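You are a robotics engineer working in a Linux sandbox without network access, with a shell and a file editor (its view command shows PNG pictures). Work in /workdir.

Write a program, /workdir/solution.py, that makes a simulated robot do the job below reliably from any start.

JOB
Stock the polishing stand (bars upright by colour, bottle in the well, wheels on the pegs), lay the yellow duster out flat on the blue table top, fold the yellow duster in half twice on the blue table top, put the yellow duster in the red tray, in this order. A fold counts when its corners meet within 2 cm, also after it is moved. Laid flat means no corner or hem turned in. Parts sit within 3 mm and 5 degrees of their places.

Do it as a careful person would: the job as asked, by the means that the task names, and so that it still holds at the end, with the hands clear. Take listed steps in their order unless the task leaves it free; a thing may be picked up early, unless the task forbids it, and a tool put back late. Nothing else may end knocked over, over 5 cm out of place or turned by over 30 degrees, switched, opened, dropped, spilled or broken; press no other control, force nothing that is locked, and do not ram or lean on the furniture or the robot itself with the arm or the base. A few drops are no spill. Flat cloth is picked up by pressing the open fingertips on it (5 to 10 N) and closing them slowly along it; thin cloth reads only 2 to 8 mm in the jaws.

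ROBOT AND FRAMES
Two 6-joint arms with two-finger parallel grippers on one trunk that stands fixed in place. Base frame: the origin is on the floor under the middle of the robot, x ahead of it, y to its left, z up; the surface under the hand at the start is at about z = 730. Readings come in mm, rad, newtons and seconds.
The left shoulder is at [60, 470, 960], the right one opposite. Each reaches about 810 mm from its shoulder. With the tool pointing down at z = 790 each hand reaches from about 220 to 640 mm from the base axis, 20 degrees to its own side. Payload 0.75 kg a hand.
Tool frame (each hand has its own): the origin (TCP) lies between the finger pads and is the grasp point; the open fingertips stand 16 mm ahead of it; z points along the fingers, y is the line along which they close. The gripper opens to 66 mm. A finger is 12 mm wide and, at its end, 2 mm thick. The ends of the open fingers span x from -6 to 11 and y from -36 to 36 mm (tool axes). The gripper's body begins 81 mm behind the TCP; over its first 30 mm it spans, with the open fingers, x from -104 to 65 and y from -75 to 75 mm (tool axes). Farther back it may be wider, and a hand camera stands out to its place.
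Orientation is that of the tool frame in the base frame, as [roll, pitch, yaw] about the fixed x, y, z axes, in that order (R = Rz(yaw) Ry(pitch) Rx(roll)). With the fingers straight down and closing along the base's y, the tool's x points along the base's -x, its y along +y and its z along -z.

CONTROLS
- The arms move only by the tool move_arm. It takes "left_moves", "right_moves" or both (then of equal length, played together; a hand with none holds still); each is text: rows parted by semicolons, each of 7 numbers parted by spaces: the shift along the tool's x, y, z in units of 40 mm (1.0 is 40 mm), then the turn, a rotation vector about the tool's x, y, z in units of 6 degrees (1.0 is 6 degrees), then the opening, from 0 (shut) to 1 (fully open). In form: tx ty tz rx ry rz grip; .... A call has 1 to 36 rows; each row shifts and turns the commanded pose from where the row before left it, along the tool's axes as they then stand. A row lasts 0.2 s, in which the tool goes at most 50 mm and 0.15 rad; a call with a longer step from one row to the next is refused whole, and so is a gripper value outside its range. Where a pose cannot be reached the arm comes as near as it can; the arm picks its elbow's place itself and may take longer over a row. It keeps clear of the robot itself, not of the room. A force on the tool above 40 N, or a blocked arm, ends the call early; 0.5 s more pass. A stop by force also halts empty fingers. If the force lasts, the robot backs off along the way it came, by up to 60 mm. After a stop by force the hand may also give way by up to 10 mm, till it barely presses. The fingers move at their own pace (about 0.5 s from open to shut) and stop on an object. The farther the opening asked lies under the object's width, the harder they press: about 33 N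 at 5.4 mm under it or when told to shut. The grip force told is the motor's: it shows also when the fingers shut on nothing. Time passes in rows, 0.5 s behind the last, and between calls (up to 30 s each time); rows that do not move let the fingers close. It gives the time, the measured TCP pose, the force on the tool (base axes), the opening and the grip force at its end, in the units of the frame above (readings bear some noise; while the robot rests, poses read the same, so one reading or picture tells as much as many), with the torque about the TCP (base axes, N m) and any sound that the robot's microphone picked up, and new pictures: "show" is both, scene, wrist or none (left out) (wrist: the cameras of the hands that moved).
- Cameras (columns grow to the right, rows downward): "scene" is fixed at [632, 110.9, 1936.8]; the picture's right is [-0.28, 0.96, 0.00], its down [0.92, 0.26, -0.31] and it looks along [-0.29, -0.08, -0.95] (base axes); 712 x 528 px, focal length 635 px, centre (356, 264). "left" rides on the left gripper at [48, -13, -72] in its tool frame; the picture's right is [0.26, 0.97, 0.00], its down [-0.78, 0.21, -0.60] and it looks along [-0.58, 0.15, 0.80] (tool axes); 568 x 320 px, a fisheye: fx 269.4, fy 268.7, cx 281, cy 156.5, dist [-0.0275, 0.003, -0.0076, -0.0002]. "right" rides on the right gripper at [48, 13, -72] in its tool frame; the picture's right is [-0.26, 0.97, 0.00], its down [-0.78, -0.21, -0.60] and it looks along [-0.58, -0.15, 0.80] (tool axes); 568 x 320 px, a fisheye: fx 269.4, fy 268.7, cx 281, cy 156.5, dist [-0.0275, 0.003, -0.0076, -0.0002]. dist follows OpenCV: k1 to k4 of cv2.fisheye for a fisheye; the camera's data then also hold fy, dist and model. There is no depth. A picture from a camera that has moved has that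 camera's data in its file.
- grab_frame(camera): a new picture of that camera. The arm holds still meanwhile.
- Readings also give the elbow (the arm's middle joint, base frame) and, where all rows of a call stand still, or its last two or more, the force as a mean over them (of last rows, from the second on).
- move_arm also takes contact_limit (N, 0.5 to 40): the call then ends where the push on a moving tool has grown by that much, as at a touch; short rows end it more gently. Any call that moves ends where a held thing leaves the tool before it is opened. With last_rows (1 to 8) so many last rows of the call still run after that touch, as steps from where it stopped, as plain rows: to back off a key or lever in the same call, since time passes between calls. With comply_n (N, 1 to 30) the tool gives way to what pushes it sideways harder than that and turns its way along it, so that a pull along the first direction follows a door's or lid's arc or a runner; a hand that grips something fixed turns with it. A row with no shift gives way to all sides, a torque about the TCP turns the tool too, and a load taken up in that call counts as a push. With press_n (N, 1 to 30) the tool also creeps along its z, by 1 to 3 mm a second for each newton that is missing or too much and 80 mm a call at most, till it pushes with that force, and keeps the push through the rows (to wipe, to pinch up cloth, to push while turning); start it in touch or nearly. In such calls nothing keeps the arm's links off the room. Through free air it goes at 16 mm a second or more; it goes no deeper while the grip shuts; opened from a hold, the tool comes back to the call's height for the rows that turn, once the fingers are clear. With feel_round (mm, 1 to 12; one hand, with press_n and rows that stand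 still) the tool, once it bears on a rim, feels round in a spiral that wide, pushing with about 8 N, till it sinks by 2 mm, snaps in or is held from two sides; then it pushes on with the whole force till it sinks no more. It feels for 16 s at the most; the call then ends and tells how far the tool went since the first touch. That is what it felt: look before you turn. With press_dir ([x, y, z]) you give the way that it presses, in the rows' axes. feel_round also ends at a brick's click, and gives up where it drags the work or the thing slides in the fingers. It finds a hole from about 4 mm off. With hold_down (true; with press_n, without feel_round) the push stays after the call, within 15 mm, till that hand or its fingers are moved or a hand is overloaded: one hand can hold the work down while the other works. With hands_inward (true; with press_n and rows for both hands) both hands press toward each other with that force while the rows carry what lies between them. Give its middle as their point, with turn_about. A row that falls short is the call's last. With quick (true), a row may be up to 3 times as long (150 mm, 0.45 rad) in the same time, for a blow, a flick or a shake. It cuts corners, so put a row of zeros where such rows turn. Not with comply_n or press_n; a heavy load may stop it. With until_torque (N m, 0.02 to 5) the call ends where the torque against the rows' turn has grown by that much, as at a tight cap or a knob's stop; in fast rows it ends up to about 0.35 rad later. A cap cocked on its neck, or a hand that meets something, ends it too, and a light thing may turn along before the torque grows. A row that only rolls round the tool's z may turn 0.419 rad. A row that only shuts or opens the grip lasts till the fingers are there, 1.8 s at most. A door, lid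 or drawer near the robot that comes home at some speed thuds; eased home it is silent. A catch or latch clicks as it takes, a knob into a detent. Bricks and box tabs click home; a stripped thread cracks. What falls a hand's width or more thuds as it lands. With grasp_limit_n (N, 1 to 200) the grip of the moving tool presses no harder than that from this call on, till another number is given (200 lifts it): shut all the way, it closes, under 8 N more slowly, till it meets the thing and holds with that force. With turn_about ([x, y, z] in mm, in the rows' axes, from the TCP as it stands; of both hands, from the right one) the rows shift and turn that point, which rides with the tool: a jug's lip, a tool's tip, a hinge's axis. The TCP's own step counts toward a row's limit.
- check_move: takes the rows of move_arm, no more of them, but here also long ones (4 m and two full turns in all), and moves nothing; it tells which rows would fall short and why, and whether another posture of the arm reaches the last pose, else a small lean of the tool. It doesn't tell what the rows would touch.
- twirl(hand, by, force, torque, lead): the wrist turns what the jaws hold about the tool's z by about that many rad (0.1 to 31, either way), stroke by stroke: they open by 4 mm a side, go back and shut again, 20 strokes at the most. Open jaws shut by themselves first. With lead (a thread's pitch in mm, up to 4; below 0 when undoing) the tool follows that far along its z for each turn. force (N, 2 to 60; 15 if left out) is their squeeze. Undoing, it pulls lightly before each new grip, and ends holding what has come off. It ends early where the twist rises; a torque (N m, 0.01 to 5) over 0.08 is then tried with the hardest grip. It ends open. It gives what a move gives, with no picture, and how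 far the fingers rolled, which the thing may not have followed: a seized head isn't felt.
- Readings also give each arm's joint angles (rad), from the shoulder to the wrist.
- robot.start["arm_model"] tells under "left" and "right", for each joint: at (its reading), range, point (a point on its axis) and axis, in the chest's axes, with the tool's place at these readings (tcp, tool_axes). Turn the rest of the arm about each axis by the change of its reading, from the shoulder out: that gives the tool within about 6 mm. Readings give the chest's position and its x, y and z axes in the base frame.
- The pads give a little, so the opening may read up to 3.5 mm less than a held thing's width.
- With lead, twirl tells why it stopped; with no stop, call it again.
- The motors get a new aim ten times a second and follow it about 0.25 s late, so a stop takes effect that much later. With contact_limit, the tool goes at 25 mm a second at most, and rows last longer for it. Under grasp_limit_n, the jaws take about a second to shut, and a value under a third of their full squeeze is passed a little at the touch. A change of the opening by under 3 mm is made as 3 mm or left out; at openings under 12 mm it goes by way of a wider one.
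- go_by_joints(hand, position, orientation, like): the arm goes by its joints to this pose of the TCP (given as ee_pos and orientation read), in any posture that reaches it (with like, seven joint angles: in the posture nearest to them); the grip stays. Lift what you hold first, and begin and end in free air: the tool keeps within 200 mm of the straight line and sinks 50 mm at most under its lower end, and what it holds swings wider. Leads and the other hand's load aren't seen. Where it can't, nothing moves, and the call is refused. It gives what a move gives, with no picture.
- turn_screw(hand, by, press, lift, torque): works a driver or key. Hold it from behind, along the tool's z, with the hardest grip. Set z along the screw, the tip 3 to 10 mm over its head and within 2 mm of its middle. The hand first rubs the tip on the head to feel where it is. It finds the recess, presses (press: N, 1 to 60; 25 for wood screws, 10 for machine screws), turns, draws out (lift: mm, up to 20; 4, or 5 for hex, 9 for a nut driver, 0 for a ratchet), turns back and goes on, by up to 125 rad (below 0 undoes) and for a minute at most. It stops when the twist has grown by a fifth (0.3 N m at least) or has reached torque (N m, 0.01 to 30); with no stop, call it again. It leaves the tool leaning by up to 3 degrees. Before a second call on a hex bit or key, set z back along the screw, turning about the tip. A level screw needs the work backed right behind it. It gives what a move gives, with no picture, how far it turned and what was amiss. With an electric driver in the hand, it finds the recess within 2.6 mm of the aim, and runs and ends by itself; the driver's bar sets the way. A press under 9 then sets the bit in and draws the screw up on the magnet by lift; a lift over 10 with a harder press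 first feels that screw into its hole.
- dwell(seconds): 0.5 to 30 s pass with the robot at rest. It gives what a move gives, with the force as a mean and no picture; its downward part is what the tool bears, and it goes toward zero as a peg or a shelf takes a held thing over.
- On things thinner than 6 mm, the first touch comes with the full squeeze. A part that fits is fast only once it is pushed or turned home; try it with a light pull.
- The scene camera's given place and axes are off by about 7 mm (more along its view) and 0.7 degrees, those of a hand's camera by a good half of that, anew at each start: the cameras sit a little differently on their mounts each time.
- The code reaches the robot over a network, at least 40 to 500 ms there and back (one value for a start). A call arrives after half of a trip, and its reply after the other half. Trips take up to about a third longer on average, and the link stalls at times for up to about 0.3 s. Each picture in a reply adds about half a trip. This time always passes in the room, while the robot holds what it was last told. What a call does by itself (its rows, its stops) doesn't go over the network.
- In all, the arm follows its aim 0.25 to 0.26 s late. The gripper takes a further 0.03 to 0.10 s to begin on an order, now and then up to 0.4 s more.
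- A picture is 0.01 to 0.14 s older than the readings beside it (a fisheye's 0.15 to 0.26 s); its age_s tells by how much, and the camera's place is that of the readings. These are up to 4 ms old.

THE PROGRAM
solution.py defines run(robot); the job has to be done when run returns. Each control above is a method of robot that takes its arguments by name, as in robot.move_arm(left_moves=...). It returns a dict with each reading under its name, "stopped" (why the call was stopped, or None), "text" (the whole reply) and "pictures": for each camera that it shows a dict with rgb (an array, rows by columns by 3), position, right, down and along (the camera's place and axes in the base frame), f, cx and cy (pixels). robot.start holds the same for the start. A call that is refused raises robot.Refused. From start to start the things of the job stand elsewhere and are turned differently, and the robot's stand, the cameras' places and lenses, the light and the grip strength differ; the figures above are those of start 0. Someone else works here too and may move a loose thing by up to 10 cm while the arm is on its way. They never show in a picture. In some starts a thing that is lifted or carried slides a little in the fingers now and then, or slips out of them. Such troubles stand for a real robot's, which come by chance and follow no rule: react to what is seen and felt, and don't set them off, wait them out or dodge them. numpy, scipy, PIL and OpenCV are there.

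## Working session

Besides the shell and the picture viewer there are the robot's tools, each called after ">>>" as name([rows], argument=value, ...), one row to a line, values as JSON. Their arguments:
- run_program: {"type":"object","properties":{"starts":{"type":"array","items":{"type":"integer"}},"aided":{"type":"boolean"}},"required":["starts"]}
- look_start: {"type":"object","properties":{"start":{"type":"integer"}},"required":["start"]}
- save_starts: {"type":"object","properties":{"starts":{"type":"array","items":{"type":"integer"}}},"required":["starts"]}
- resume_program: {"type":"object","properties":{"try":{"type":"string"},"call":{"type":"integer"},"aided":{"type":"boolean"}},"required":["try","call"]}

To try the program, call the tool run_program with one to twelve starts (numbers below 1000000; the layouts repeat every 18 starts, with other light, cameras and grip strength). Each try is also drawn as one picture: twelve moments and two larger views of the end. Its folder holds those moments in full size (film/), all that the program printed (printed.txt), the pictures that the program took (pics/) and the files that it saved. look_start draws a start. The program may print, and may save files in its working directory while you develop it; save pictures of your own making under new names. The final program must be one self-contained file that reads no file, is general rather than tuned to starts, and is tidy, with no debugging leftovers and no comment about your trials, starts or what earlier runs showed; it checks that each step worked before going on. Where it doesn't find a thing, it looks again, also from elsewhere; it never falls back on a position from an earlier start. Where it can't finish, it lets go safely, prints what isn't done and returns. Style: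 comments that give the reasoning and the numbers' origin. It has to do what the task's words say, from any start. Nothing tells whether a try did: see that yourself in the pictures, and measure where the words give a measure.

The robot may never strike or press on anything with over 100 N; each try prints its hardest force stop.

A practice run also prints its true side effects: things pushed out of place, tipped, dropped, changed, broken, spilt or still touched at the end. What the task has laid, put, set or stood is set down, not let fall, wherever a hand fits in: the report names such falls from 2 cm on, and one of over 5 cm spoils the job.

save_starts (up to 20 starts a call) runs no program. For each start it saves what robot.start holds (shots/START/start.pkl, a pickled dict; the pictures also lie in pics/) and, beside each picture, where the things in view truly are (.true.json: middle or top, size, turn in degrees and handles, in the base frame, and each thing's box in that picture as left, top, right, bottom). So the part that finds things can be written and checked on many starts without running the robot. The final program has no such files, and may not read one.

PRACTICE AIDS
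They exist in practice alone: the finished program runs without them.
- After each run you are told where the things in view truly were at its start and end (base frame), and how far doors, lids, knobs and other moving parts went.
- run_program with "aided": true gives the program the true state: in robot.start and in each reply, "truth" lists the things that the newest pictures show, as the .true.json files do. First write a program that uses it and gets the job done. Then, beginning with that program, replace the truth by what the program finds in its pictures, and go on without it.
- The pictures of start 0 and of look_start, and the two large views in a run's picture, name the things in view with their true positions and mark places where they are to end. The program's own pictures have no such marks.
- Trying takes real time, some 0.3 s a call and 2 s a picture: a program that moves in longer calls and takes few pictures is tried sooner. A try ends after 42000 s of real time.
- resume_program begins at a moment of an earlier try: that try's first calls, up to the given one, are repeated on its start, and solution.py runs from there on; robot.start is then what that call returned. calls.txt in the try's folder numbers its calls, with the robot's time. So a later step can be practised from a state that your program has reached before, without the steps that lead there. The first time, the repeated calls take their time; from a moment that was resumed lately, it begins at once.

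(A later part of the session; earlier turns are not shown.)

```bash
cd /workdir && python3 - <<'EOF'
p='src/50_stock.py'; s=open(p).read()
a=s.index("    def lower(self"); b=s.index("    def put(self")
s=s[:a]+'''    def lower(self, arm, tool, rim):
        """Take the held part down to where the tool is at `tool`. True if it gets there."""
        def over():
            return arm.pose.p[2] - tool.p[2]

        def aside():
            return norm((arm.pose.p - tool.p)[:2])

        # Each call starts from the measured pose, so short steps take out the joints' lag. They all
        # go down: after a step up the shoulder would stick while the wrist swings the part outward.
        self.go(arm, tool.raised(rim + 15), speed=10)
        while over() > rim + 4.5 and arm.width > 10:
            before = over()
            if self.play({arm: [tool.raised(before - 4.0)]}) or (over() > before - 0.3 and arm.force[2] > 20):
                return False
        note("entry", arm.pose.p - tool.raised(rim).p)
        if aside() > 5 or arm.width < 10:
            return False
        self.press(arm, 4, over())
        if over() > rim - 6 > 0 and aside() < 4 and arm.width > 10:
            self.hold_still({arm: 0}, 3, press_n=5, press_dir=list(arm.aim_R.T @ -UP), feel_round=4)
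            note("felt", arm.pose.p - tool.p)
        if 2.5 < over() < max(rim - 6, 10) and arm.width > 10:
            self.press(arm, 10, over())
        note("down", arm.pose.p - tool.p)
        return over() < max(5.0, 0.3 * rim) and aside() < 6 and arm.width > 10

    def refuge(self, arm, part, held):
        """A place to set the held part down: upright in a free spot, else back where it came from."""
        columns = self.obstacles()
        for spot, yaw in itertools.product(self.free_spots(part), np.radians(range(0, 360, 30))):
            pose = resting(part.kind, *spot, yaw)
            merit = self.merit(arm, pose * held.inv(), FULL_OPEN, TABLE_Z, columns)
            if merit and merit[1] > 5 and arm.room(pose * held.inv()) > 0.05:
                return Seat(part.colour, pose)
        return Seat(part.colour, part.pose)

'''+s[b:]
s=s.replace('''            self.go(arm, Pose(at(tool.p, arm.pose.p[2] - TABLE_Z), tool.R), speed=15)
            if self.lower(arm, tool, seat.rim) or attempt == 4:
''','''            if attempt < 4 and min(arm.room(tool), arm.room(tool.raised(seat.rim + 15))) < -0.04:
                aim = aim if attempt else aim
                continue
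            self.go(arm, Pose(at(tool.p, arm.pose.p[2] - TABLE_Z), tool.R), speed=15)
            if self.lower(arm, tool, seat.rim) or attempt == 4:
''')
a=s.index("        for attempt in range(5):"); b=s.index("        self.hold_still({arm: min(FULL_OPEN, grip.width + (8")
s=s[:a]+'''        for tries_left in range(5, -1, -1):
            # A part that has turned in the jaws may have put its seat out of reach.
            if tries_left == 1 or arm.room(aim * held.inv()) < -0.04:
                seat = self.refuge(arm, part, held)
                aim = seat.pose
            # From back along the fingers the camera has both the part and the stand in view.
            tool = aim * held.inv()
            if arm.width > 10:
                self.fly(arm, tool.backed((seat.rim + 32) / -tool.R[2, 2]), held(shape))
            if arm.width < 10:
                note("dropped")
                self.hold_still({arm: FULL_OPEN})
                self.park(arm)
                return False
            view = self.look(arm)
            held = self.held_pose(view, part, held) or held
            shift = self.stand_shift(view, arm.pose(held(shape))) if seat.rim else Pose()
            tool = shift * aim * held.inv()
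            if tries_left and arm.room(aim * held.inv()) < -0.04:
                continue
            self.go(arm, Pose(at(tool.p, arm.pose.p[2] - TABLE_Z), tool.R), speed=15)
            if self.lower(arm, tool, seat.rim) or not tries_left:
                break
            self.go(arm, tool.raised(seat.rim + 32), speed=10)
'''+s[b:]
s=s.replace("tracked(self.look(arm), Part(part.colour, shift * aim), 0.35)","tracked(self.look(arm), Part(part.colour, shift * aim))")
open(p,'w').write(s)
p='src/40_parts.py'; s=open(p).read()
s=s.replace("def tracked(view, part, least=0.5):","def tracked(view, part):")
s=s.replace("if share > least and coloured > 0.4 else None","if min(share, coloured) > 0.3 and share + coloured > 1.05 else None")
open(p,'w').write(s)
p='src/10_arm.py'; s=open(p).read()
s=s.replace('''    def settle(self''','''    def press(self, arm, force, way):
        """Creep straight down, by about `way` mm, till the hand pushes with `force`."""
        rows = min(36, int(max(0.0, way) / 3.2) + 4)        # through the air it creeps 16 mm a second
        self.play({arm: [arm.pose.raised(-1.5)] * rows}, pressing=True,
                  press_n=force, press_dir=list(arm.aim_R.T @ -UP))

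    def settle(self''')
open(p,'w').write(s)
p='dev/debug.py'; s=open(p).read()
s=s.replace("        if isinstance(o, Arm): return","        if isinstance(o, Part): return ('Part', o.colour, o.pose.p, o.pose.R)\n        if isinstance(o, Arm): return")
s=s.replace("if i[0] == 'Arm' else None","if i[0] == 'Arm' else Part(i[1], Pose(i[2], i[3])) if i[0] == 'Part' else None")
open(p,'w').write(s)
p='dev/replay.py'; s=open(p).read()
s=s.replace("if i[0] == 'Arm' else None","if i[0] == 'Arm' else Part(i[1], Pose(i[2], i[3])) if i[0] == 'Part' else None")
open(p,'w').write(s)
EOF
python3 build.py dev/main_s1.py; python3 - <<'EOF'
import sys; sys.path.insert(0,'/workdir/dev')
from off import *
import os
ims=[]
for st in (3,7,8,14,17,5):
    f=sorted(glob.glob('/workdir/runs/012_start%d/v*.pkl'%st))[-1]; v=load(f); ims.append(img(v))
show(ims,3,0.75)
EOF
```

```text
(no output)
```

View /workdir/v/a.png

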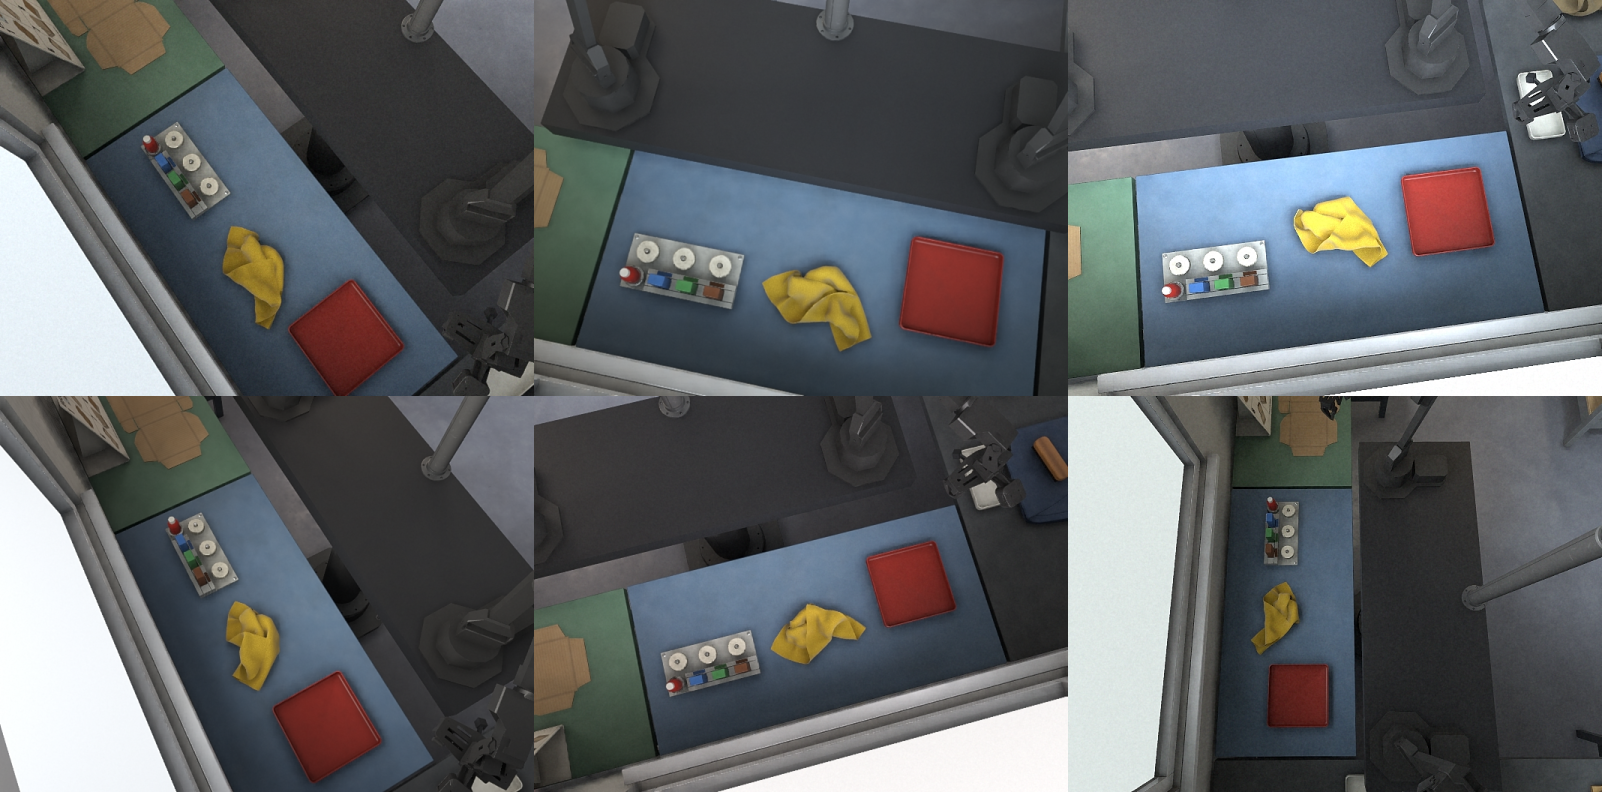

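```bash
cd /workdir && python3 - <<'EOF'
import json
for st in range(18):
    T=json.load(open('shots/%d/pics/000_scene.true.json'%st))['things']
    t=[x for x in T if x['name']=='blue table top'][0]['top']
    c=[x for x in T if x['name']=='yellow duster']
    print(st,t[:2], [[int(a-t[0]),int(b-t[1]),int(z-730)] for a,b,z in c[0]['own_corners']] if c else None)
EOF
```

```text
0 [493.0, 80.0] [[34, -21, 1], [15, -117, 3], [-35, 24, 69], [68, 117, 1]]
1 [442.0, 30.0] [[79, -12, 1], [44, -111, 39], [-8, 12, 33], [105, 119, 1]]
2 [442.0, 130.0] [[65, 7, 1], [39, -103, 24], [-29, 32, 29], [65, 155, 1]]
3 [492.0, 230.0] [[57, -1, 1], [23, -106, 3], [-14, 30, 34], [110, 141, 1]]
4 [493.0, 130.0] [[-61, -1, 1], [-76, -117, 6], [-154, 46, 33], [-41, 133, 1]]
5 [442.0, 30.0] [[42, -19, 1], [15, -115, 2], [-12, 51, 33], [108, 146, 1]]
6 [442.0, 130.0] [[47, 8, 1], [-23, -71, 32], [-25, 73, 55], [93, 146, 1]]
7 [393.0, 80.0] [[52, -18, 1], [24, -126, 3], [14, 86, 36], [100, 109, 1]]
8 [492.0, 180.0] [[-26, -16, 1], [-91, -82, 40], [-65, 39, 30], [44, 101, 1]]
9 [442.0, 30.0] [[45, -29, 1], [2, -136, 1], [-47, 20, 27], [105, 97, 1]]
10 [442.0, 80.0] [[34, -1, 1], [30, -104, 1], [-32, -3, 60], [43, 160, 1]]
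11 [442.0, 130.0] [[32, 1, 1], [11, -95, 24], [-13, 48, 74], [92, 128, 1]]
12 [393.0, 30.0] [[70, -20, 1], [50, -126, 3], [-27, 1, 16], [101, 131, 1]]
13 [442.0, 130.0] [[-10, 3, 1], [-48, -95, 2], [-70, 59, 30], [53, 124, 1]]
14 [493.0, 180.0] [[35, -26, 4], [9, -125, 3], [-22, 34, 41], [75, 107, 1]]
15 [442.0, 30.0] [[5, -15, 1], [-44, -119, 16], [-55, 37, 36], [68, 102, 1]]
16 [442.0, 80.0] [[-7, -3, 1], [-25, -107, 1], [-89, 39, 22], [5, 134, 2]]
17 [493.0, 230.0] [[42, -18, 1], [37, -138, 1], [-57, -9, 37], [63, 116, 1]]
```

>>> run_program(starts=[0,1,3,7], aided=true)

```text
start 0: the program ran to its end; ended at 428 s after 199 calls; force stops 0; side effects: none; picture: runs/013_start0/film.png
truly, at the start (base frame, mm): compound bar middle [380.0, -221.0, 766.0], turned -118.0 degrees; compound bar middle [386.0, -277.0, 766.0], turned 44.0 degrees; compound bar middle [316.0, 28.0, 766.0], turned 109.0 degrees; felt wheel middle [332.0, -69.0, 739.0], turned 58.0 degrees; felt wheel middle [305.0, -216.0, 739.0], turned 76.0 degrees; felt wheel middle [303.0, -331.0, 739.0], turned 110.0 degrees; polish bottle middle [433.0, -381.0, 770.0], turned -48.0 degrees; yellow duster middle [505.0, 97.0, 750.0], its own corners [[527.0, 59.0, 731.0], [508.0, -37.0, 733.0], [458.0, 104.0, 799.0], [561.0, 197.0, 731.0]], 30% lying open; blue table top top [493.0, 80.0, 730.0], turned 90.0 degrees; red tray top [450.0, 375.0, 734.0], turned 90.0 degrees; red tray middle [450.0, 375.0, 742.0], turned -90.0 degrees
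truly, at the end (base frame, mm): compound bar middle [562.0, -142.0, 774.0], turned -91.0 degrees; compound bar middle [562.0, -202.0, 774.0], turned 91.0 degrees; compound bar middle [562.0, -261.0, 774.0], turned 91.0 degrees; felt wheel middle [500.0, -230.0, 747.0], turned 11.0 degrees; felt wheel middle [499.0, -314.0, 747.0], turned 56.0 degrees; felt wheel middle [500.0, -146.0, 747.0], turned 102.0 degrees; polish bottle middle [561.0, -330.0, 778.0], turned -3.0 degrees; yellow duster middle [505.0, 97.0, 750.0], its own corners [[527.0, 59.0, 731.0], [508.0, -37.0, 733.0], [458.0, 104.0, 799.0], [561.0, 197.0, 731.0]], 30% lying open; blue table top top [493.0, 80.0, 730.0], turned 90.0 degrees; red tray top [450.0, 375.0, 734.0], turned 90.0 degrees; brown spares box left lid wing middle [332.0, -685.0, 731.0], turned to 0.0 degrees (shut 90.0, open 0.0); white tray middle [192.0, 682.0, 740.0], turned 0.0 degrees; brown spares box lid middle [428.0, -688.0, 731.0], turned to 0.0 degrees (shut 90.0, open 0.0); brown spares box lid flap middle [428.0, -587.0, 731.0], turned to 0.0 degrees (shut 90.0, open 0.0); brown spares box left back ear middle [322.0, -795.0, 731.0], turned to 0.0 degrees (shut 90.0, open 0.0); clothes brush middle [202.0, 870.0, 778.0], turned 14.0 degrees
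truly, parts that move: brown spares box left lid wing turns from 90 (shut) to 0 (open) degrees: 0 at the start, 0 to 0 on the way, 0 at the end; brown spares box lid flap turns from 90 (shut) to 0 (open) degrees: 0 at the start, 0 to 0 on the way, 0 at the end; brown spares box lid turns from 90 (shut) to 0 (open) degrees: 0 at the start, 0 to 0 on the way, 0 at the end; brown spares box left back ear turns from 90 (shut) to 0 (open) degrees: 0 at the start, 0 to 0 on the way, 0 at the end; brown spares box back wall turns from 90 (shut) to 0 (open) degrees: -0 at the start, -0 to -0 on the way, -0 at the end; brown spares box right lid wing turns from 90 (shut) to 0 (open) degrees: 0 at the start, 0 to 0 on the way, 0 at the end; brown spares box right back ear turns from 90 (shut) to 0 (open) degrees: 0 at the start, 0 to 0 on the way, 0 at the end

start 1: the program ran to its end; ended at 328 s after 179 calls; force stops 0; side effects: none; picture: runs/013_start1/film.png
truly, at the start (base frame, mm): compound bar middle [346.0, -251.0, 766.0], turned -25.0 degrees; compound bar middle [393.0, -380.0, 766.0], turned -12.0 degrees; compound bar middle [450.0, -95.0, 766.0], turned 85.0 degrees; felt wheel middle [331.0, -138.0, 739.0], turned 109.0 degrees; felt wheel middle [270.0, -233.0, 739.0], turned -90.0 degrees; felt wheel middle [272.0, -318.0, 739.0], turned 6.0 degrees; polish bottle middle [460.0, -449.0, 770.0], turned 62.0 degrees; yellow duster middle [494.0, 43.0, 746.0], its own corners [[521.0, 18.0, 731.0], [486.0, -81.0, 769.0], [434.0, 42.0, 763.0], [547.0, 149.0, 731.0]], 29% lying open; blue table top top [442.0, 30.0, 730.0], turned 90.0 degrees; red tray top [400.0, 325.0, 734.0], turned 90.0 degrees; red tray middle [400.0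, 325.0, 742.0], turned -90.0 degrees
truly, at the end (base frame, mm): compound bar middle [512.0, -191.0, 774.0], turned -89.0 degrees; compound bar middle [513.0, -251.0, 774.0], turned 90.0 degrees; compound bar middle [512.0, -312.0, 774.0], turned 90.0 degrees; felt wheel middle [450.0, -280.0, 747.0], turned 86.0 degrees; felt wheel middle [450.0, -363.0, 747.0], turned -85.0 degrees; felt wheel middle [450.0, -195.0, 747.0], turned 5.0 degrees; polish bottle middle [511.0, -379.0, 778.0], turned 107.0 degrees; yellow duster middle [494.0, 43.0, 746.0], its own corners [[521.0, 18.0, 731.0], [486.0, -81.0, 769.0], [434.0, 42.0, 763.0], [547.0, 149.0, 731.0]], 29% lying open; blue table top top [442.0, 30.0, 730.0], turned 90.0 degrees; red tray top [400.0, 325.0, 734.0], turned 90.0 degrees; brown spares box left lid wing middle [282.0, -735.0, 731.0], turned to 0.0 degrees (shut 90.0, open 0.0); brown spares box lid flap middle [378.0, -636.0, 731.0], turned to 0.0 degrees (shut 90.0, open 0.0); white tray middle [142.0, 632.0, 740.0], turned 0.0 degrees; brown spares box lid middle [378.0, -738.0, 731.0], turned to 0.0 degrees (shut 90.0, open 0.0); clothes brush middle [152.0, 820.0, 778.0], turned 14.0 degrees; brown spares box left back ear middle [272.0, -845.0, 731.0], turned to 0.0 degrees (shut 90.0, open 0.0)
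truly, parts that move: brown spares box left lid wing turns from 90 (shut) to 0 (open) degrees: 0 at the start, 0 to 0 on the way, 0 at the end; brown spares box lid flap turns from 90 (shut) to 0 (open) degrees: 0 at the start, 0 to 0 on the way, 0 at the end; brown spares box lid turns from 90 (shut) to 0 (open) degrees: 0 at the start, 0 to 0 on the way, 0 at the end; brown spares box right lid wing turns from 90 (shut) to 0 (open) degrees: 0 at the start, 0 to 0 on the way, 0 at the end; brown spares box back wall turns from 90 (shut) to 0 (open) degrees: -0 at the start, -0 to -0 on the way, -0 at the end; brown spares box right back ear turns from 90 (shut) to 0 (open) degrees: 0 at the start, 0 to 0 on the way, 0 at the end; brown spares box left back ear turns from 90 (shut) to 0 (open) degrees: 0 at the start, 0 to 0 on the way, 0 at the end

start 3: the program ran to its end; ended at 415 s after 207 calls; force stops 0; side effects: none; picture: runs/013_start3/film.png
truly, at the start (base frame, mm): compound bar middle [408.0, 40.0, 766.0], turned 84.0 degrees; compound bar middle [397.0, -142.0, 766.0], turned -137.0 degrees; compound bar middle [400.0, 148.0, 766.0], turned -72.0 degrees; felt wheel middle [334.0, 77.0, 739.0], turned -100.0 degrees; felt wheel middle [392.0, -36.0, 739.0], turned 82.0 degrees; felt wheel middle [315.0, -138.0, 739.0], turned 66.0 degrees; polish bottle middle [335.0, -211.0, 770.0], turned -3.0 degrees; yellow duster middle [527.0, 267.0, 745.0], its own corners [[549.0, 229.0, 731.0], [515.0, 124.0, 733.0], [478.0, 260.0, 764.0], [602.0, 371.0, 731.0]], 30% lying open; blue table top top [492.0, 230.0, 730.0], turned 90.0 degrees; red tray top [450.0, 525.0, 734.0], turned 90.0 degrees; red tray middle [450.0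, 525.0, 742.0], turned -90.0 degrees
truly, at the end (base frame, mm): compound bar middle [562.0, 9.0, 774.0], turned 92.0 degrees; compound bar middle [562.0, -52.0, 774.0], turned 92.0 degrees; compound bar middle [562.0, -112.0, 774.0], turned -89.0 degrees; felt wheel middle [500.0, -163.0, 747.0], turned -133.0 degrees; felt wheel middle [500.0, -80.0, 747.0], turned 55.0 degrees; felt wheel middle [501.0, 4.0, 747.0], turned 104.0 degrees; polish bottle middle [559.0, -180.0, 778.0], turned 4.0 degrees; yellow duster middle [527.0, 267.0, 745.0], its own corners [[549.0, 229.0, 731.0], [515.0, 124.0, 733.0], [478.0, 260.0, 764.0], [602.0, 371.0, 731.0]], 30% lying open; blue table top top [492.0, 230.0, 730.0], turned 90.0 degrees; red tray top [450.0, 525.0, 734.0], turned 90.0 degrees; brown spares box left back ear middle [322.0, -645.0, 731.0], turned to 0.0 degrees (shut 90.0, open 0.0); brown spares box left lid wing middle [332.0, -535.0, 731.0], turned to 0.0 degrees (shut 90.0, open 0.0); brown spares box left side middle [322.0, -757.0, 731.0], turned to 0.0 degrees (shut 90.0, open 0.0); brown spares box back wall middle [428.0, -645.0, 731.0], turned to -0.0 degrees (shut 90.0, open 0.0); brown spares box lid middle [428.0, -538.0, 731.0], turned to 0.0 degrees (shut 90.0, open 0.0); red tray middle [450.0, 525.0, 742.0], turned -90.0 degrees
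truly, parts that move: brown spares box left back ear turns from 90 (shut) to 0 (open) degrees: 0 at the start, 0 to 0 on the way, 0 at the end; brown spares box left lid wing turns from 90 (shut) to 0 (open) degrees: 0 at the start, 0 to 0 on the way, 0 at the end; brown spares box left side turns from 90 (shut) to 0 (open) degrees: 0 at the start, 0 to 0 on the way, 0 at the end; brown spares box back wall turns from 90 (shut) to 0 (open) degrees: -0 at the start, -0 to -0 on the way, -0 at the end; brown spares box lid turns from 90 (shut) to 0 (open) degrees: 0 at the start, 0 to 0 on the way, 0 at the end; brown spares box lid flap turns from 90 (shut) to 0 (open) degrees: 0 at the start, 0 to 0 on the way, 0 at the end; brown spares box right lid wing turns from 90 (shut) to 0 (open) degrees: 0 at the start, 0 to 0 on the way, 0 at the end; brown spares box right back ear turns from 90 (shut) to 0 (open) degrees: 0 at the start, 0 to 0 on the way, 0 at the end

start 7: the program ran to its end; ended at 353 s after 196 calls; force stops 0; side effects: none; picture: runs/013_start7/film.png
truly, at the start (base frame, mm): compound bar middle [200.0, -67.0, 766.0], turned -53.0 degrees; compound bar middle [324.0, -287.0, 766.0], turned -116.0 degrees; compound bar middle [327.0, -80.0, 766.0], turned -99.0 degrees; felt wheel middle [246.0, 30.0, 739.0], turned -53.0 degrees; felt wheel middle [318.0, -196.0, 739.0], turned 88.0 degrees; felt wheel middle [236.0, -333.0, 739.0], turned 119.0 degrees; polish bottle middle [335.0, -372.0, 770.0], turned 44.0 degrees; yellow duster middle [428.0, 96.0, 746.0], its own corners [[445.0, 62.0, 731.0], [417.0, -46.0, 733.0], [407.0, 166.0, 766.0], [493.0, 189.0, 731.0]], 31% lying open; blue table top top [393.0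, 80.0, 730.0], turned 90.0 degrees; red tray top [350.0, 375.0, 734.0], turned 90.0 degrees; brown spares box lid flap middle [328.0, -587.0, 731.0], turned to 0.0 degrees (shut 90.0, open 0.0); brown spares box right lid wing middle [424.0, -685.0, 731.0], turned to 0.0 degrees (shut 90.0, open 0.0); red tray middle [350.0, 375.0, 742.0], turned -90.0 degrees; brown spares box lid middle [328.0, -688.0, 731.0], turned to 0.0 degrees (shut 90.0, open 0.0); brown spares box left lid wing middle [232.0, -685.0, 731.0], turned to 0.0 degrees (shut 90.0, open 0.0); brown spares box right back ear middle [434.0, -795.0, 731.0], turned to 0.0 degrees (shut 90.0, open 0.0)
truly, at the end (base frame, mm): compound bar middle [462.0, -142.0, 774.0], turned -90.0 degrees; compound bar middle [462.0, -202.0, 774.0], turned -90.0 degrees; compound bar middle [463.0, -261.0, 774.0], turned -90.0 degrees; felt wheel middle [400.0, -146.0, 747.0], turned 149.0 degrees; felt wheel middle [400.0, -314.0, 747.0], turned 56.0 degrees; felt wheel middle [400.0, -230.0, 747.0], turned -96.0 degrees; polish bottle middle [460.0, -329.0, 778.0], turned 72.0 degrees; yellow duster middle [428.0, 96.0, 746.0], its own corners [[445.0, 62.0, 731.0], [417.0, -46.0, 733.0], [407.0, 166.0, 766.0], [493.0, 189.0, 731.0]], 31% lying open; blue table top top [393.0, 80.0, 730.0], turned 90.0 degrees; red tray top [350.0, 375.0, 734.0], turned 90.0 degrees; brown spares box left lid wing middle [232.0, -685.0, 731.0], turned to 0.0 degrees (shut 90.0, open 0.0); brown spares box lid flap middle [328.0, -587.0, 731.0], turned to 0.0 degrees (shut 90.0, open 0.0); brown spares box lid middle [328.0, -688.0, 731.0], turned to 0.0 degrees (shut 90.0, open 0.0); brown spares box right lid wing middle [424.0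, -685.0, 731.0], turned to 0.0 degrees (shut 90.0, open 0.0); brown spares box back wall middle [328.0, -795.0, 731.0], turned to -0.0 degrees (shut 90.0, open 0.0); brown spares box left back ear middle [222.0, -795.0, 731.0], turned to 0.0 degrees (shut 90.0, open 0.0)
truly, parts that move: brown spares box lid flap turns from 90 (shut) to 0 (open) degrees: 0 at the start, 0 to 0 on the way, 0 at the end; brown spares box right lid wing turns from 90 (shut) to 0 (open) degrees: 0 at the start, 0 to 0 on the way, 0 at the end; brown spares box lid turns from 90 (shut) to 0 (open) degrees: 0 at the start, 0 to 0 on the way, 0 at the end; brown spares box left lid wing turns from 90 (shut) to 0 (open) degrees: 0 at the start, 0 to 0 on the way, 0 at the end; brown spares box right back ear turns from 90 (shut) to 0 (open) degrees: 0 at the start, 0 to 0 on the way, 0 at the end; brown spares box left back ear turns from 90 (shut) to 0 (open) degrees: 0 at the start, 0 to 0 on the way, 0 at the end; brown spares box back wall turns from 90 (shut) to 0 (open) degrees: -0 at the start, -0 to -0 on the way, -0 at the end
```

```bash
cd /workdir && for s in 0 1 3 7; do echo == $s; ls runs/013_start$s/ck*; grep -h "PLAN\|entry\|felt\|down\|dropped\|not seen\|Error" runs/013_start$s/out.txt | grep -v TRUE| sed 's/^\[[0-9]* [0-9]*s [0-9]*w\] //; s/width.*direct//; s/  */ /g' | awk '{ if ($1=="PLAN") printf "\n"; printf "%s | ", $0}' | cut -c1-330; echo; done; tail -3 runs/013_start0/calls.txt | cut -c1-300
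```

```text
== 0
runs/013_start0/ck026.pkl
runs/013_start0/ck199.pkl

PLAN brown [ 376.2 -222.6 766. ] right lean 8.00 True | entry [0.6 0.2 0.3] | down [ 2.4 0.6 -1.5] | 
PLAN green [ 381.6 -278.5 766. ] right lean 0.00 True | dropped | 
PLAN green [ 382.9 -272.4 766. ] right lean 0.00 True | entry [-1.1 -2.9 3.8] | felt [ 1.2 -15. 15.4] | down [ 1.2 -15. 15.4] | entry [-1.3 -0.6 -1.6] | down [-0.3 0.1 1.1] | 
PLAN blue [313.9 28.2 766. ] right lean 0.00 True | entry [0.6 0.7 2.2] | felt [-4. -1.2 0.8] | down [-4. -1.2 0.8] | 
PLAN red [ 427.5 -382.4 770. ] right lean 0.00 True | entry [-0.4 0.1 4.4] | down [2.2 1. 1.1] | 
PLAN grey [ 297.4 -332. 739. ] right lean 0.00 True | entry [-0.6 -0.3 2.5] | felt [-0.4 -1. -0.9] | down [-0.4 -1. -0.9] | 
PLAN grey [328.9 -70.1 739. ] right lean 0.00 True | entry [-1.8 -0.7 3.6] | down [ 0.6 0.3 -1.3] | 
PLAN grey [ 301.2 -216.3 739. ] right lean 0.00 True | entry [-0.4 1.8 3.1] | felt [ 1.2 1.1 -0.8] | down [ 1.2 1.1 -0.8] | 

== 1
runs/013_start1/ck024.pkl
runs/013_start1/ck179.pkl

PLAN brown [ 351.2 -249.8 766. ] right lean 0.00 True | entry [-0.4 1.6 1.1] | down [ 1.5 0.6 -1.7] | 
PLAN green [ 399.6 -377.8 766. ] right lean 0.00 True | entry [1. 1. 3.8] | down [ 0.6 0.5 -0.2] | 
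PLAN blue [454.6 -93.3 766. ] right lean 0.00 True | entry [0. 0.8 1. ] | down [ 0.3 0.9 -1.1] | 
PLAN red [ 467.4 -448.1 770. ] right lean 0.00 True | entry [-0.1 -0.2 -0.2] | down [1.5 0.1 1.5] | 
PLAN grey [ 278.4 -316.6 739. ] right lean 0.00 True | entry [ 0.4 -0.1 1.6] | felt [ 0.8 -0.5 -1.2] | down [ 0.8 -0.5 -1.2] | 
PLAN grey [ 335.8 -137.1 739. ] right lean 0.00 True | entry [2.2 0.6 1.9] | felt [-0.7 -0.4 -1.3] | down [-0.7 -0.4 -1.3] | 
PLAN grey [ 275.7 -232.6 739. ] right lean 0.00 True | entry [0.6 0.4 2.2] | down [ 0.9 0.9 -1.9] | 

== 3
runs/013_start3/ck026.pkl
runs/013_start3/ck207.pkl

PLAN brown [406.3 40.5 766. ] left lean 42.00 True | entry [-0.4 1.2 1.7] | down [ 2.9 0.7 -0.5] | 
PLAN green [ 396.3 -140.7 766. ] right lean 48.00 True | entry [-0.5 -0.2 2.8] | down [ 0. 0.1 -1.8] | 
PLAN blue [398.8 148.8 766. ] left lean 0.00 False | entry [-1.3 2. 4.2] | down [ 1. -0.5 3.5] | 
PLAN blue [297.6 190.6 766. ] right lean 42.00 True | entry [-1. -0.5 4. ] | down [1.2 0.3 0.9] | 
PLAN red [ 334.5 -211.6 770. ] right lean 8.00 True | entry [-1. -0.8 2.3] | down [1.4 0.5 1.4] | 
PLAN grey [ 314.9 -137.6 739. ] left lean 31.00 True | entry [-0.2 -1.7 4.1] | felt [ 0.1 0.1 -0.5] | down [ 0.1 0.1 -0.5] | 
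PLAN grey [389.5 -33. 739. ] right lean 8.00 True | entry [ 0.5 -0.7 2.7] | felt [ 0.6 -0.5 -1.4] | down [ 0.6 -0.5 -1.4] | 
PLAN grey [333.1 77. 739. ] right lean 16.00 True | entry [-0.4 0.6 1.7] | down [ 1.5 2.1 -2.2] | 

== 7
runs/013_start7/ck022.pkl
runs/013_start7/ck196.pkl

PLAN brown [200. -68.3 766. ] left lean 12.00 False | entry [ 1.9 -1.4 3.6] | down [ 2.4 -2.1 -2.7] | 
PLAN brown [284.3 159.8 766. ] right lean 31.00 True | entry [ 0.3 -0.6 2.3] | down [0.2 1.7 0.2] | 
PLAN green [ 324.3 -287.3 766. ] right lean 0.00 True | entry [-0.1 -0.8 1.6] | down [ 0.1 0.2 -0.8] | 
PLAN blue [327.1 -80. 766. ] right lean 0.00 True | entry [1.8 1.2 4. ] | down [ 1.2 1.9 -2.2] | 
PLAN red [ 334.5 -372.9 770. ] right lean 0.00 True | entry [-2.4 0.7 4.1] | down [2.3 1.2 0.4] | 
PLAN grey [246.9 29.7 739. ] right lean 16.00 True | entry [-1.5 -1.7 1.3] | down [-0.7 -0.7 1.7] | 
PLAN grey [ 237.4 -333.3 739. ] right lean 24.00 True | entry [-1.7 -1.3 4. ] | down [-0.5 0.3 -1.3] | 
PLAN grey [ 319.2 -196.5 739. ] right lean 0.00 True | entry [-1.8 -1.5 3.4] | down [ 0.5 0.4 -2.3] | 

197 423.1 s grab_frame
198 427.2 s move_arm
199 427.6 s grab_frame
```

```bash
cd /workdir && cat > src/60_hands.py <<'EOF'
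# ---------------------------------------------------------------- pinching and carrying cloth

PINCH = np.array([TIP_X, 0.0, TIP])     # where the fingertips meet, in the tool frame
SPAN = 36.0                             # the opening with which a pinch begins


def tips_at(point, heading, lean):
    R = hand_turn(heading, lean)
    return Pose(point - R @ PINCH, R)


def tips(arm):
    return arm.pose(PINCH)


def bearing(arm, point):
    """The heading from the shoulder to a point: leaning this way lengthens the reach most."""
    return np.arctan2(point[1] - arm.shoulder[1], point[0] - arm.shoulder[0])


def attitude(pose):
    """Heading and lean, as hand_turn takes them."""
    heading = np.arctan2(-pose.R[0, 1], pose.R[1, 1])
    return heading, np.arctan2(pose.R[:, 2] @ rot_z(heading)[:, 0], -pose.R[2, 2])


def least_lean(arm, point, heading):
    leans = np.arange(0, 72, 2) * DEG
    rooms = np.array([arm.room(tips_at(point, heading, lean)) for lean in leans])
    return leans[np.argmax(np.minimum(rooms, 0.04))]


def carried(arm, points, heading=None):
    """Poses that take the fingertips through the points, leaning no more than the reach asks for.
    The hand ends turned to `heading`, or else in line with the arm."""
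    first, lean = attitude(arm.pose)
    ends = wrap(first - bearing(arm, tips(arm))), 0.0 if heading is None else wrap(heading - bearing(arm, points[-1]))
    headings = [bearing(arm, point) + off for point, off in zip(points, np.linspace(*ends, len(points) + 1)[1:])]
    needs = np.array([lean] + [least_lean(arm, *pair) for pair in zip(points, headings)])
    rows = np.arange(len(needs))
    leans = (needs - 3 * DEG * np.abs(rows - rows[:, None])).max(1)     # at most 3 degrees a row
    leans[1:] = np.minimum(leans[1:], np.maximum(needs[1:], lean + 5 * DEG * rows[1:]))
    return [tips_at(*args) for args in zip(points, headings, leans[1:])]


class Pincher(Stocker):

    def carry(self, ways, speed=22.0, headings=None, **options):
        """Take the fingertips along {arm: way points}; the hands pass their way points together."""
        ways = {arm: np.array([tips(arm), *points]) for arm, points in ways.items()}
        lengths = np.r_[0, np.cumsum(np.max([norm(np.diff(way, axis=0)) for way in ways.values()], 0) + 1e-3)]
        marks = lengths[-1] * eased(lengths[-1] / speed)
        paths = {arm: carried(arm, np.array([np.interp(marks, lengths, axis) for axis in way.T]).T,
                              (headings or {}).get(arm)) for arm, way in ways.items()}
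        for arm, path in paths.items():
            gap = min(self.obstacles().clearance(pose(hand_points(0))) for pose in path)
            room = min(arm.room(pose) for pose in path)
            if gap < 8 or room < 0: note("CARRY TIGHT", arm.name, gap, room)
        return self.play(paths, **options)

    def pinch_pose(self, arm, spot, heading=None, give=np.pi):
        """The best pose for pinching at a spot, within `give` of a heading either way round; or None."""
        columns, points, point = self.obstacles(), hand_points(SPAN), at(spot, 0)
        best = None, -np.inf
        for off, lean in itertools.product(np.arange(-90, 91, 10) * DEG, np.arange(-20, 46, 5) * DEG):
            yaw = bearing(arm, point) + off
            miss = 0.0 if heading is None else abs(wrap(yaw - heading, np.pi))
            pose = tips_at(point, yaw, lean)
            if miss > give or min(arm.room(pose), arm.room(hovering(pose, 75))) < 0.02:
                continue
            gap = min(columns.clearance(way(points)) for way in (pose, hovering(pose, 75)))
            merit = min(gap, 20) / 20 - 2 * abs(lean) - miss - 0.25 * abs(off)
            if gap > 4 and merit > best[1]:
                best = pose, merit
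        return best[0]

    def pinch(self, arm, pose, shift=np.zeros(3)):
        """Press the open fingertips on the table at a pose and close them; meanwhile they go by `shift`."""
        self.fly(arm, hovering(pose, 75), opening=SPAN)
        self.go(arm, hovering(pose, 16), speed=15)
        self.play({arm: [pose.raised(7)]})
        self.press(arm, 6, 8)
        here = arm.pose
        note("pressed", arm.name, here.p - pose.p, arm.force)
        parts = np.minimum(1.0, np.arange(1, 11) / 8)
        self.play({arm: [here.moved(part * shift) for part in parts]}, {arm: SPAN * (1 - parts)}, pressing=True,
                  press_n=6, press_dir=list(arm.aim_R.T @ -UP), grasp_limit_n=200)
        note("pinched", arm.name, arm.pose.p - pose.p, arm.force, arm.width)

    def let_go(self, *arms, width=30.0):
        self.hold_still({arm: width for arm in arms}, 2)
        self.play({arm: line(arm.pose, hovering(arm.pose, FLIGHT), 15) for arm in arms})
EOF
cat > src/55_cloth.py <<'EOF'
# ---------------------------------------------------------------- seeing the duster

SIDE = 270.0


def cloth_outline(view, region=None):
    """The border of the largest yellow patch, as points on the table 2 mm apart; None if there is none."""
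    mask = view.painted("yellow") if region is None else view.painted("yellow") & region
    found = blobs(grown(grown(mask, 2), -2), 300)
    if not found:
        return None
    contours = cv2.findContours(found[0].astype(np.uint8), cv2.RETR_EXTERNAL, cv2.CHAIN_APPROX_NONE)[0]
    return view.lift(max(contours, key=len)[:, 0], 2.0)[:, :2]
EOF
cat > dev/main_d1.py <<'EOF'
def shot(w, tag, *arms):
    v = w.look()
    for a in arms: w.look(a)
    cloth_truth(w, tag); note('   widths', w.left.width, w.right.width, 'tips', tips(w.left), tips(w.right))
    return v
def inset(o, tip, d=22):
    near = o[norm(o - tip) < 40]
    return tip + d * unit(near.mean(0) - tip)
def run(robot):
    w = restore(Pincher, robot, resumed(robot))
    L, R = w.left, w.right
    try:
        w.hold_still({L: 0, R: 0}, 4, grasp_limit_n=200); note('empty', L.width, R.width)
        w.hold_still({L: 0, R: 0}, 2); note('empty', L.width, R.width)
        tx, ty = w.table.p[:2]; x0 = max(320, tx - 160)
        o = cloth_outline(shot(w, 'start'))
        tip = o[np.argmax(o[:, 1])]
        w.pinch(L, w.pinch_pose(L, inset(o, tip)))
        w.carry({L: [tips(L) + 120 * UP, at((x0, ty - 130), 400)]})
        w.hold_still({L: 0}, 4); shot(w, 'hung')
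        w.carry({L: [at((x0, ty + 250), 50)]})
        o = cloth_outline(shot(w, 'trailed')); checkpoint(w)
        tip = o[np.argmax(norm(o - tips(L)[:2]))]; note('length', norm(tip - tips(L)[:2]), tip)
        w.fly(R, w.viewpoint(R, at(tip + (0, 70), 0), bearing(R, tip), 20 * DEG) or w.viewpoint(R, at(tip, 0), bearing(R, tip), 40 * DEG)); w.look(R)
        w.pinch(R, w.pinch_pose(R, inset(o, tip)))
        shot(w, 'pinched'); checkpoint(w)
        w.carry({L: [at((x0, ty + 180), 120), at((x0 - 30, ty + 155), 230)], R: [at((x0, ty - 110), 120), at((x0 - 30, ty - 145), 230)]})
        shot(w, 'hoisted')
        for k in range(2):
            w.hold_still({L: 0}, 15, press_n=3, press_dir=list(L.aim_R.T @ np.array([0, 1., 0])))
            note('stretch', norm(tips(L) - tips(R)), L.force, R.force)
        d = norm(tips(L) - tips(R)) / 2 - 8
        shot(w, 'stretched'); checkpoint(w)
        w.carry({a: [at((x0 - 50, ty + 5 + s * d), 215)] for a, s in ((L, 1), (R, -1))})
        w.carry({a: [at((x0 + 160, ty + 5 + s * d), 20)] for a, s in ((L, 1), (R, -1))})
        shot(w, 'laid'); checkpoint(w)
        w.let_go(L); w.park(L)
        shot(w, 'released'); checkpoint(w)
    except Exception:
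        note(traceback.format_exc())
EOF
python3 - <<'EOF'
p='/workdir/dev/debug.py'; s=open(p).read()
a=s.index("def resumed("); b=s.index("def true(")
s=s[:a]+'''def resumed(robot):
    """The checkpoint, of those named in dev/resume.txt, that fits the state in which this run begins."""
    if robot.start['time'] < 0.5: return None
    class U(pickle.Unpickler):
        def persistent_load(s, i): return i
    def miss(path):
        d = U(open(path, 'rb')).load()
        return sum(norm(d['arms'][n]['read_pose'][1] - robot.start[n + '_ee_pos']) for n in ('left', 'right'))
    paths = ['/workdir/runs/' + l.strip() for l in open('/workdir/dev/resume.txt') if l.strip()]
    best = min(paths, key=miss); note('resumed', best, miss(best))
    return best
'''+s[b:]
open(p,'w').write(s)
EOF
printf "013_start0/ck199.pkl\n013_start1/ck179.pkl\n013_start3/ck207.pkl\n013_start7/ck196.pkl\n" > dev/resume.txt
python3 build.py dev/main_d1.py; cat > dev/t14.py <<'EOF'
from replay import *
import time
for st,ck in ((0,199),(1,179),(3,207),(7,196)):
    w=Pincher(Mock(st)); loadck('/workdir/runs/013_start%d/ck%03d.pkl'%(st,ck),w)
    v=load('/workdir/runs/013_start%d/v%03d.pkl'%(st,ck)); o=cloth_outline(v); tip=o[np.argmax(o[:,1])]
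    t=time.time(); p=w.pinch_pose(w.left,tip); print(st,tip,np.degrees(attitude(p)),time.time()-t)
    tx,ty=w.table.p[:2]; x0=max(320,tx-160)
    for arm,pt in ((w.left,at((x0,ty-130),400)),(w.left,at((x0,ty+250),50)),(w.right,at((x0-50,ty-165),215)),(w.right,at((x0+160,ty-165),20)),(w.left,at((x0-50,ty+175),215))):
        l=least_lean(arm,pt,bearing(arm,pt)); print('   ',arm.name,pt,l/DEG,'%.2f'%arm.room(tips_at(pt,bearing(arm,pt),l)), '%.0f'%w.obstacles().clearance(tips_at(pt,bearing(arm,pt),l)(hand_points(0))))
EOF
cd dev && python3 t14.py
```

```text
0 [558.6 223.5] [-66.3   0. ] 0.10584688186645508
    left [ 327.7  -51.6 1130. ] 32.0 0.15 284
    left [327.7 328.4 780. ] 0.0 0.43 27
    right [277.7 -86.6 945. ] 0.0 0.79 142
    right [487.7 -86.6 750. ] 0.0 0.10 24
    left [277.7 253.4 945. ] 0.0 0.73 142
1 [542.6 176.6] [-81.3   0. ] 0.09583306312561035
    left [ 320.  -98. 1130.] 40.0 0.13 258
    left [320. 282. 780.] 0.0 0.46 25
    right [ 270. -133.  945.] 0.0 0.85 137
    right [ 480. -133.  750.] 0.0 0.26 12
    left [270. 207. 945.] 0.0 0.83 137
3 [587.3 395.5] [-88.   0.] 0.10844755172729492
    left [ 327.4  101.4 1130. ] 2.0 0.10 249
    left [327.4 481.4 780. ] 0.0 0.35 27
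    right [277.4  66.4 945. ] 6.0 0.12 142
    right [487.4  66.4 750. ] 32.0 0.06 15
    left [277.4 406.4 945. ] 0.0 0.47 142
7 [485.8 213.3] [-81.1   0. ] 0.11292648315429688
    left [ 320.   -50.3 1130. ] 29.999999999999996 0.08 197
    left [320.  329.7 780. ] 0.0 0.42 25
    right [270.  -85.3 945. ] 0.0 0.79 138
    right [480.  -85.3 750. ] 0.0 0.12 -6
    left [270.  254.7 945. ] 0.0 0.70 137
```

>>> resume_program(try="013_start0", call=199, aided=true)

```text
start 0: the program ran to its end; ended at 519 s after 33 calls; force stops 0; side effects: duster is still touched; picture: runs/014_start0/film.png
truly, at the start (base frame, mm): compound bar middle [380.0, -221.0, 766.0], turned -118.0 degrees; compound bar middle [386.0, -277.0, 766.0], turned 44.0 degrees; compound bar middle [316.0, 28.0, 766.0], turned 109.0 degrees; felt wheel middle [332.0, -69.0, 739.0], turned 58.0 degrees; felt wheel middle [305.0, -216.0, 739.0], turned 76.0 degrees; felt wheel middle [303.0, -331.0, 739.0], turned 110.0 degrees; polish bottle middle [433.0, -381.0, 770.0], turned -48.0 degrees; yellow duster middle [505.0, 97.0, 750.0], its own corners [[527.0, 59.0, 731.0], [508.0, -37.0, 733.0], [458.0, 104.0, 799.0], [561.0, 197.0, 731.0]], 30% lying open; blue table top top [493.0, 80.0, 730.0], turned 90.0 degrees; red tray top [450.0, 375.0, 734.0], turned 90.0 degrees; red tray middle [450.0, 375.0, 742.0], turned -90.0 degrees
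truly, at the end (base frame, mm): compound bar middle [562.0, -142.0, 774.0], turned -91.0 degrees; compound bar middle [562.0, -202.0, 774.0], turned 91.0 degrees; compound bar middle [562.0, -261.0, 774.0], turned 91.0 degrees; felt wheel middle [500.0, -230.0, 747.0], turned 11.0 degrees; felt wheel middle [499.0, -314.0, 747.0], turned 56.0 degrees; felt wheel middle [500.0, -146.0, 747.0], turned 102.0 degrees; polish bottle middle [561.0, -330.0, 778.0], turned -3.0 degrees; yellow duster middle [432.0, 92.0, 737.0], its own corners [[278.0, 74.0, 734.0], [476.0, -91.0, 745.0], [428.0, 58.0, 731.0], [466.0, 272.0, 755.0]], 53% lying open; blue table top top [493.0, 80.0, 730.0], turned 90.0 degrees; red tray top [451.0, 378.0, 734.0], turned 90.0 degrees; white tray middle [192.0, 682.0, 740.0], turned 0.0 degrees; folded blue shorts middle [230.0, 894.0, 754.0], turned 1.0 degrees; folded blue shorts middle [244.0, 887.0, 738.0], turned -1.0 degrees; red tray middle [451.0, 378.0, 742.0], turned -90.0 degrees
truly, parts that move: brown spares box left lid wing turns from 90 (shut) to 0 (open) degrees: 0 at the start, 0 to 0 on the way, 0 at the end; brown spares box lid flap turns from 90 (shut) to 0 (open) degrees: 0 at the start, 0 to 0 on the way, 0 at the end; brown spares box lid turns from 90 (shut) to 0 (open) degrees: 0 at the start, 0 to 0 on the way, 0 at the end; brown spares box left back ear turns from 90 (shut) to 0 (open) degrees: 0 at the start, 0 to 0 on the way, 0 at the end; brown spares box back wall turns from 90 (shut) to 0 (open) degrees: -0 at the start, -0 to -0 on the way, -0 at the end; brown spares box right lid wing turns from 90 (shut) to 0 (open) degrees: 0 at the start, 0 to 0 on the way, 0 at the end
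```

>>> resume_program(try="013_start3", call=207, aided=true)

```text
start 3: the program ran to its end; ended at 460 s after 15 calls; force stops 0; side effects: duster is still touched; picture: runs/015_start3/film.png
truly, at the start (base frame, mm): compound bar middle [408.0, 40.0, 766.0], turned 84.0 degrees; compound bar middle [397.0, -142.0, 766.0], turned -137.0 degrees; compound bar middle [400.0, 148.0, 766.0], turned -72.0 degrees; felt wheel middle [334.0, 77.0, 739.0], turned -100.0 degrees; felt wheel middle [392.0, -36.0, 739.0], turned 82.0 degrees; felt wheel middle [315.0, -138.0, 739.0], turned 66.0 degrees; polish bottle middle [335.0, -211.0, 770.0], turned -3.0 degrees; yellow duster middle [527.0, 267.0, 745.0], its own corners [[549.0, 229.0, 731.0], [515.0, 124.0, 733.0], [478.0, 260.0, 764.0], [602.0, 371.0, 731.0]], 30% lying open; blue table top top [492.0, 230.0, 730.0], turned 90.0 degrees; red tray top [450.0, 525.0, 734.0], turned 90.0 degrees; red tray middle [450.0, 525.0, 742.0], turned -90.0 degrees
truly, at the end (base frame, mm): compound bar middle [562.0, 9.0, 774.0], turned 92.0 degrees; compound bar middle [562.0, -52.0, 774.0], turned 92.0 degrees; compound bar middle [562.0, -112.0, 774.0], turned -89.0 degrees; felt wheel middle [500.0, -163.0, 747.0], turned -133.0 degrees; felt wheel middle [500.0, -80.0, 747.0], turned 55.0 degrees; felt wheel middle [501.0, 4.0, 747.0], turned 104.0 degrees; polish bottle middle [559.0, -180.0, 778.0], turned 4.0 degrees; yellow duster middle [352.0, 335.0, 749.0], its own corners [[348.0, 265.0, 738.0], [330.0, 166.0, 731.0], [305.0, 442.0, 731.0], [344.0, 435.0, 749.0]], 41% lying open; blue table top top [492.0, 230.0, 730.0], turned 90.0 degrees; red tray top [450.0,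 525.0, 734.0], turned 90.0 degrees; red tray middle [450.0, 525.0, 742.0], turned -90.0 degrees; white tray middle [192.0, 832.0, 740.0], turned 0.0 degrees
truly, parts that move: brown spares box left back ear turns from 90 (shut) to 0 (open) degrees: 0 at the start, 0 to 0 on the way, 0 at the end; brown spares box left lid wing turns from 90 (shut) to 0 (open) degrees: 0 at the start, 0 to 0 on the way, 0 at the end; brown spares box left side turns from 90 (shut) to 0 (open) degrees: 0 at the start, 0 to 0 on the way, 0 at the end; brown spares box back wall turns from 90 (shut) to 0 (open) degrees: -0 at the start, -0 to -0 on the way, -0 at the end; brown spares box lid turns from 90 (shut) to 0 (open) degrees: 0 at the start, 0 to 0 on the way, 0 at the end; brown spares box lid flap turns from 90 (shut) to 0 (open) degrees: 0 at the start, 0 to 0 on the way, 0 at the end; brown spares box right lid wing turns from 90 (shut) to 0 (open) degrees: 0 at the start, 0 to 0 on the way, 0 at the end
```

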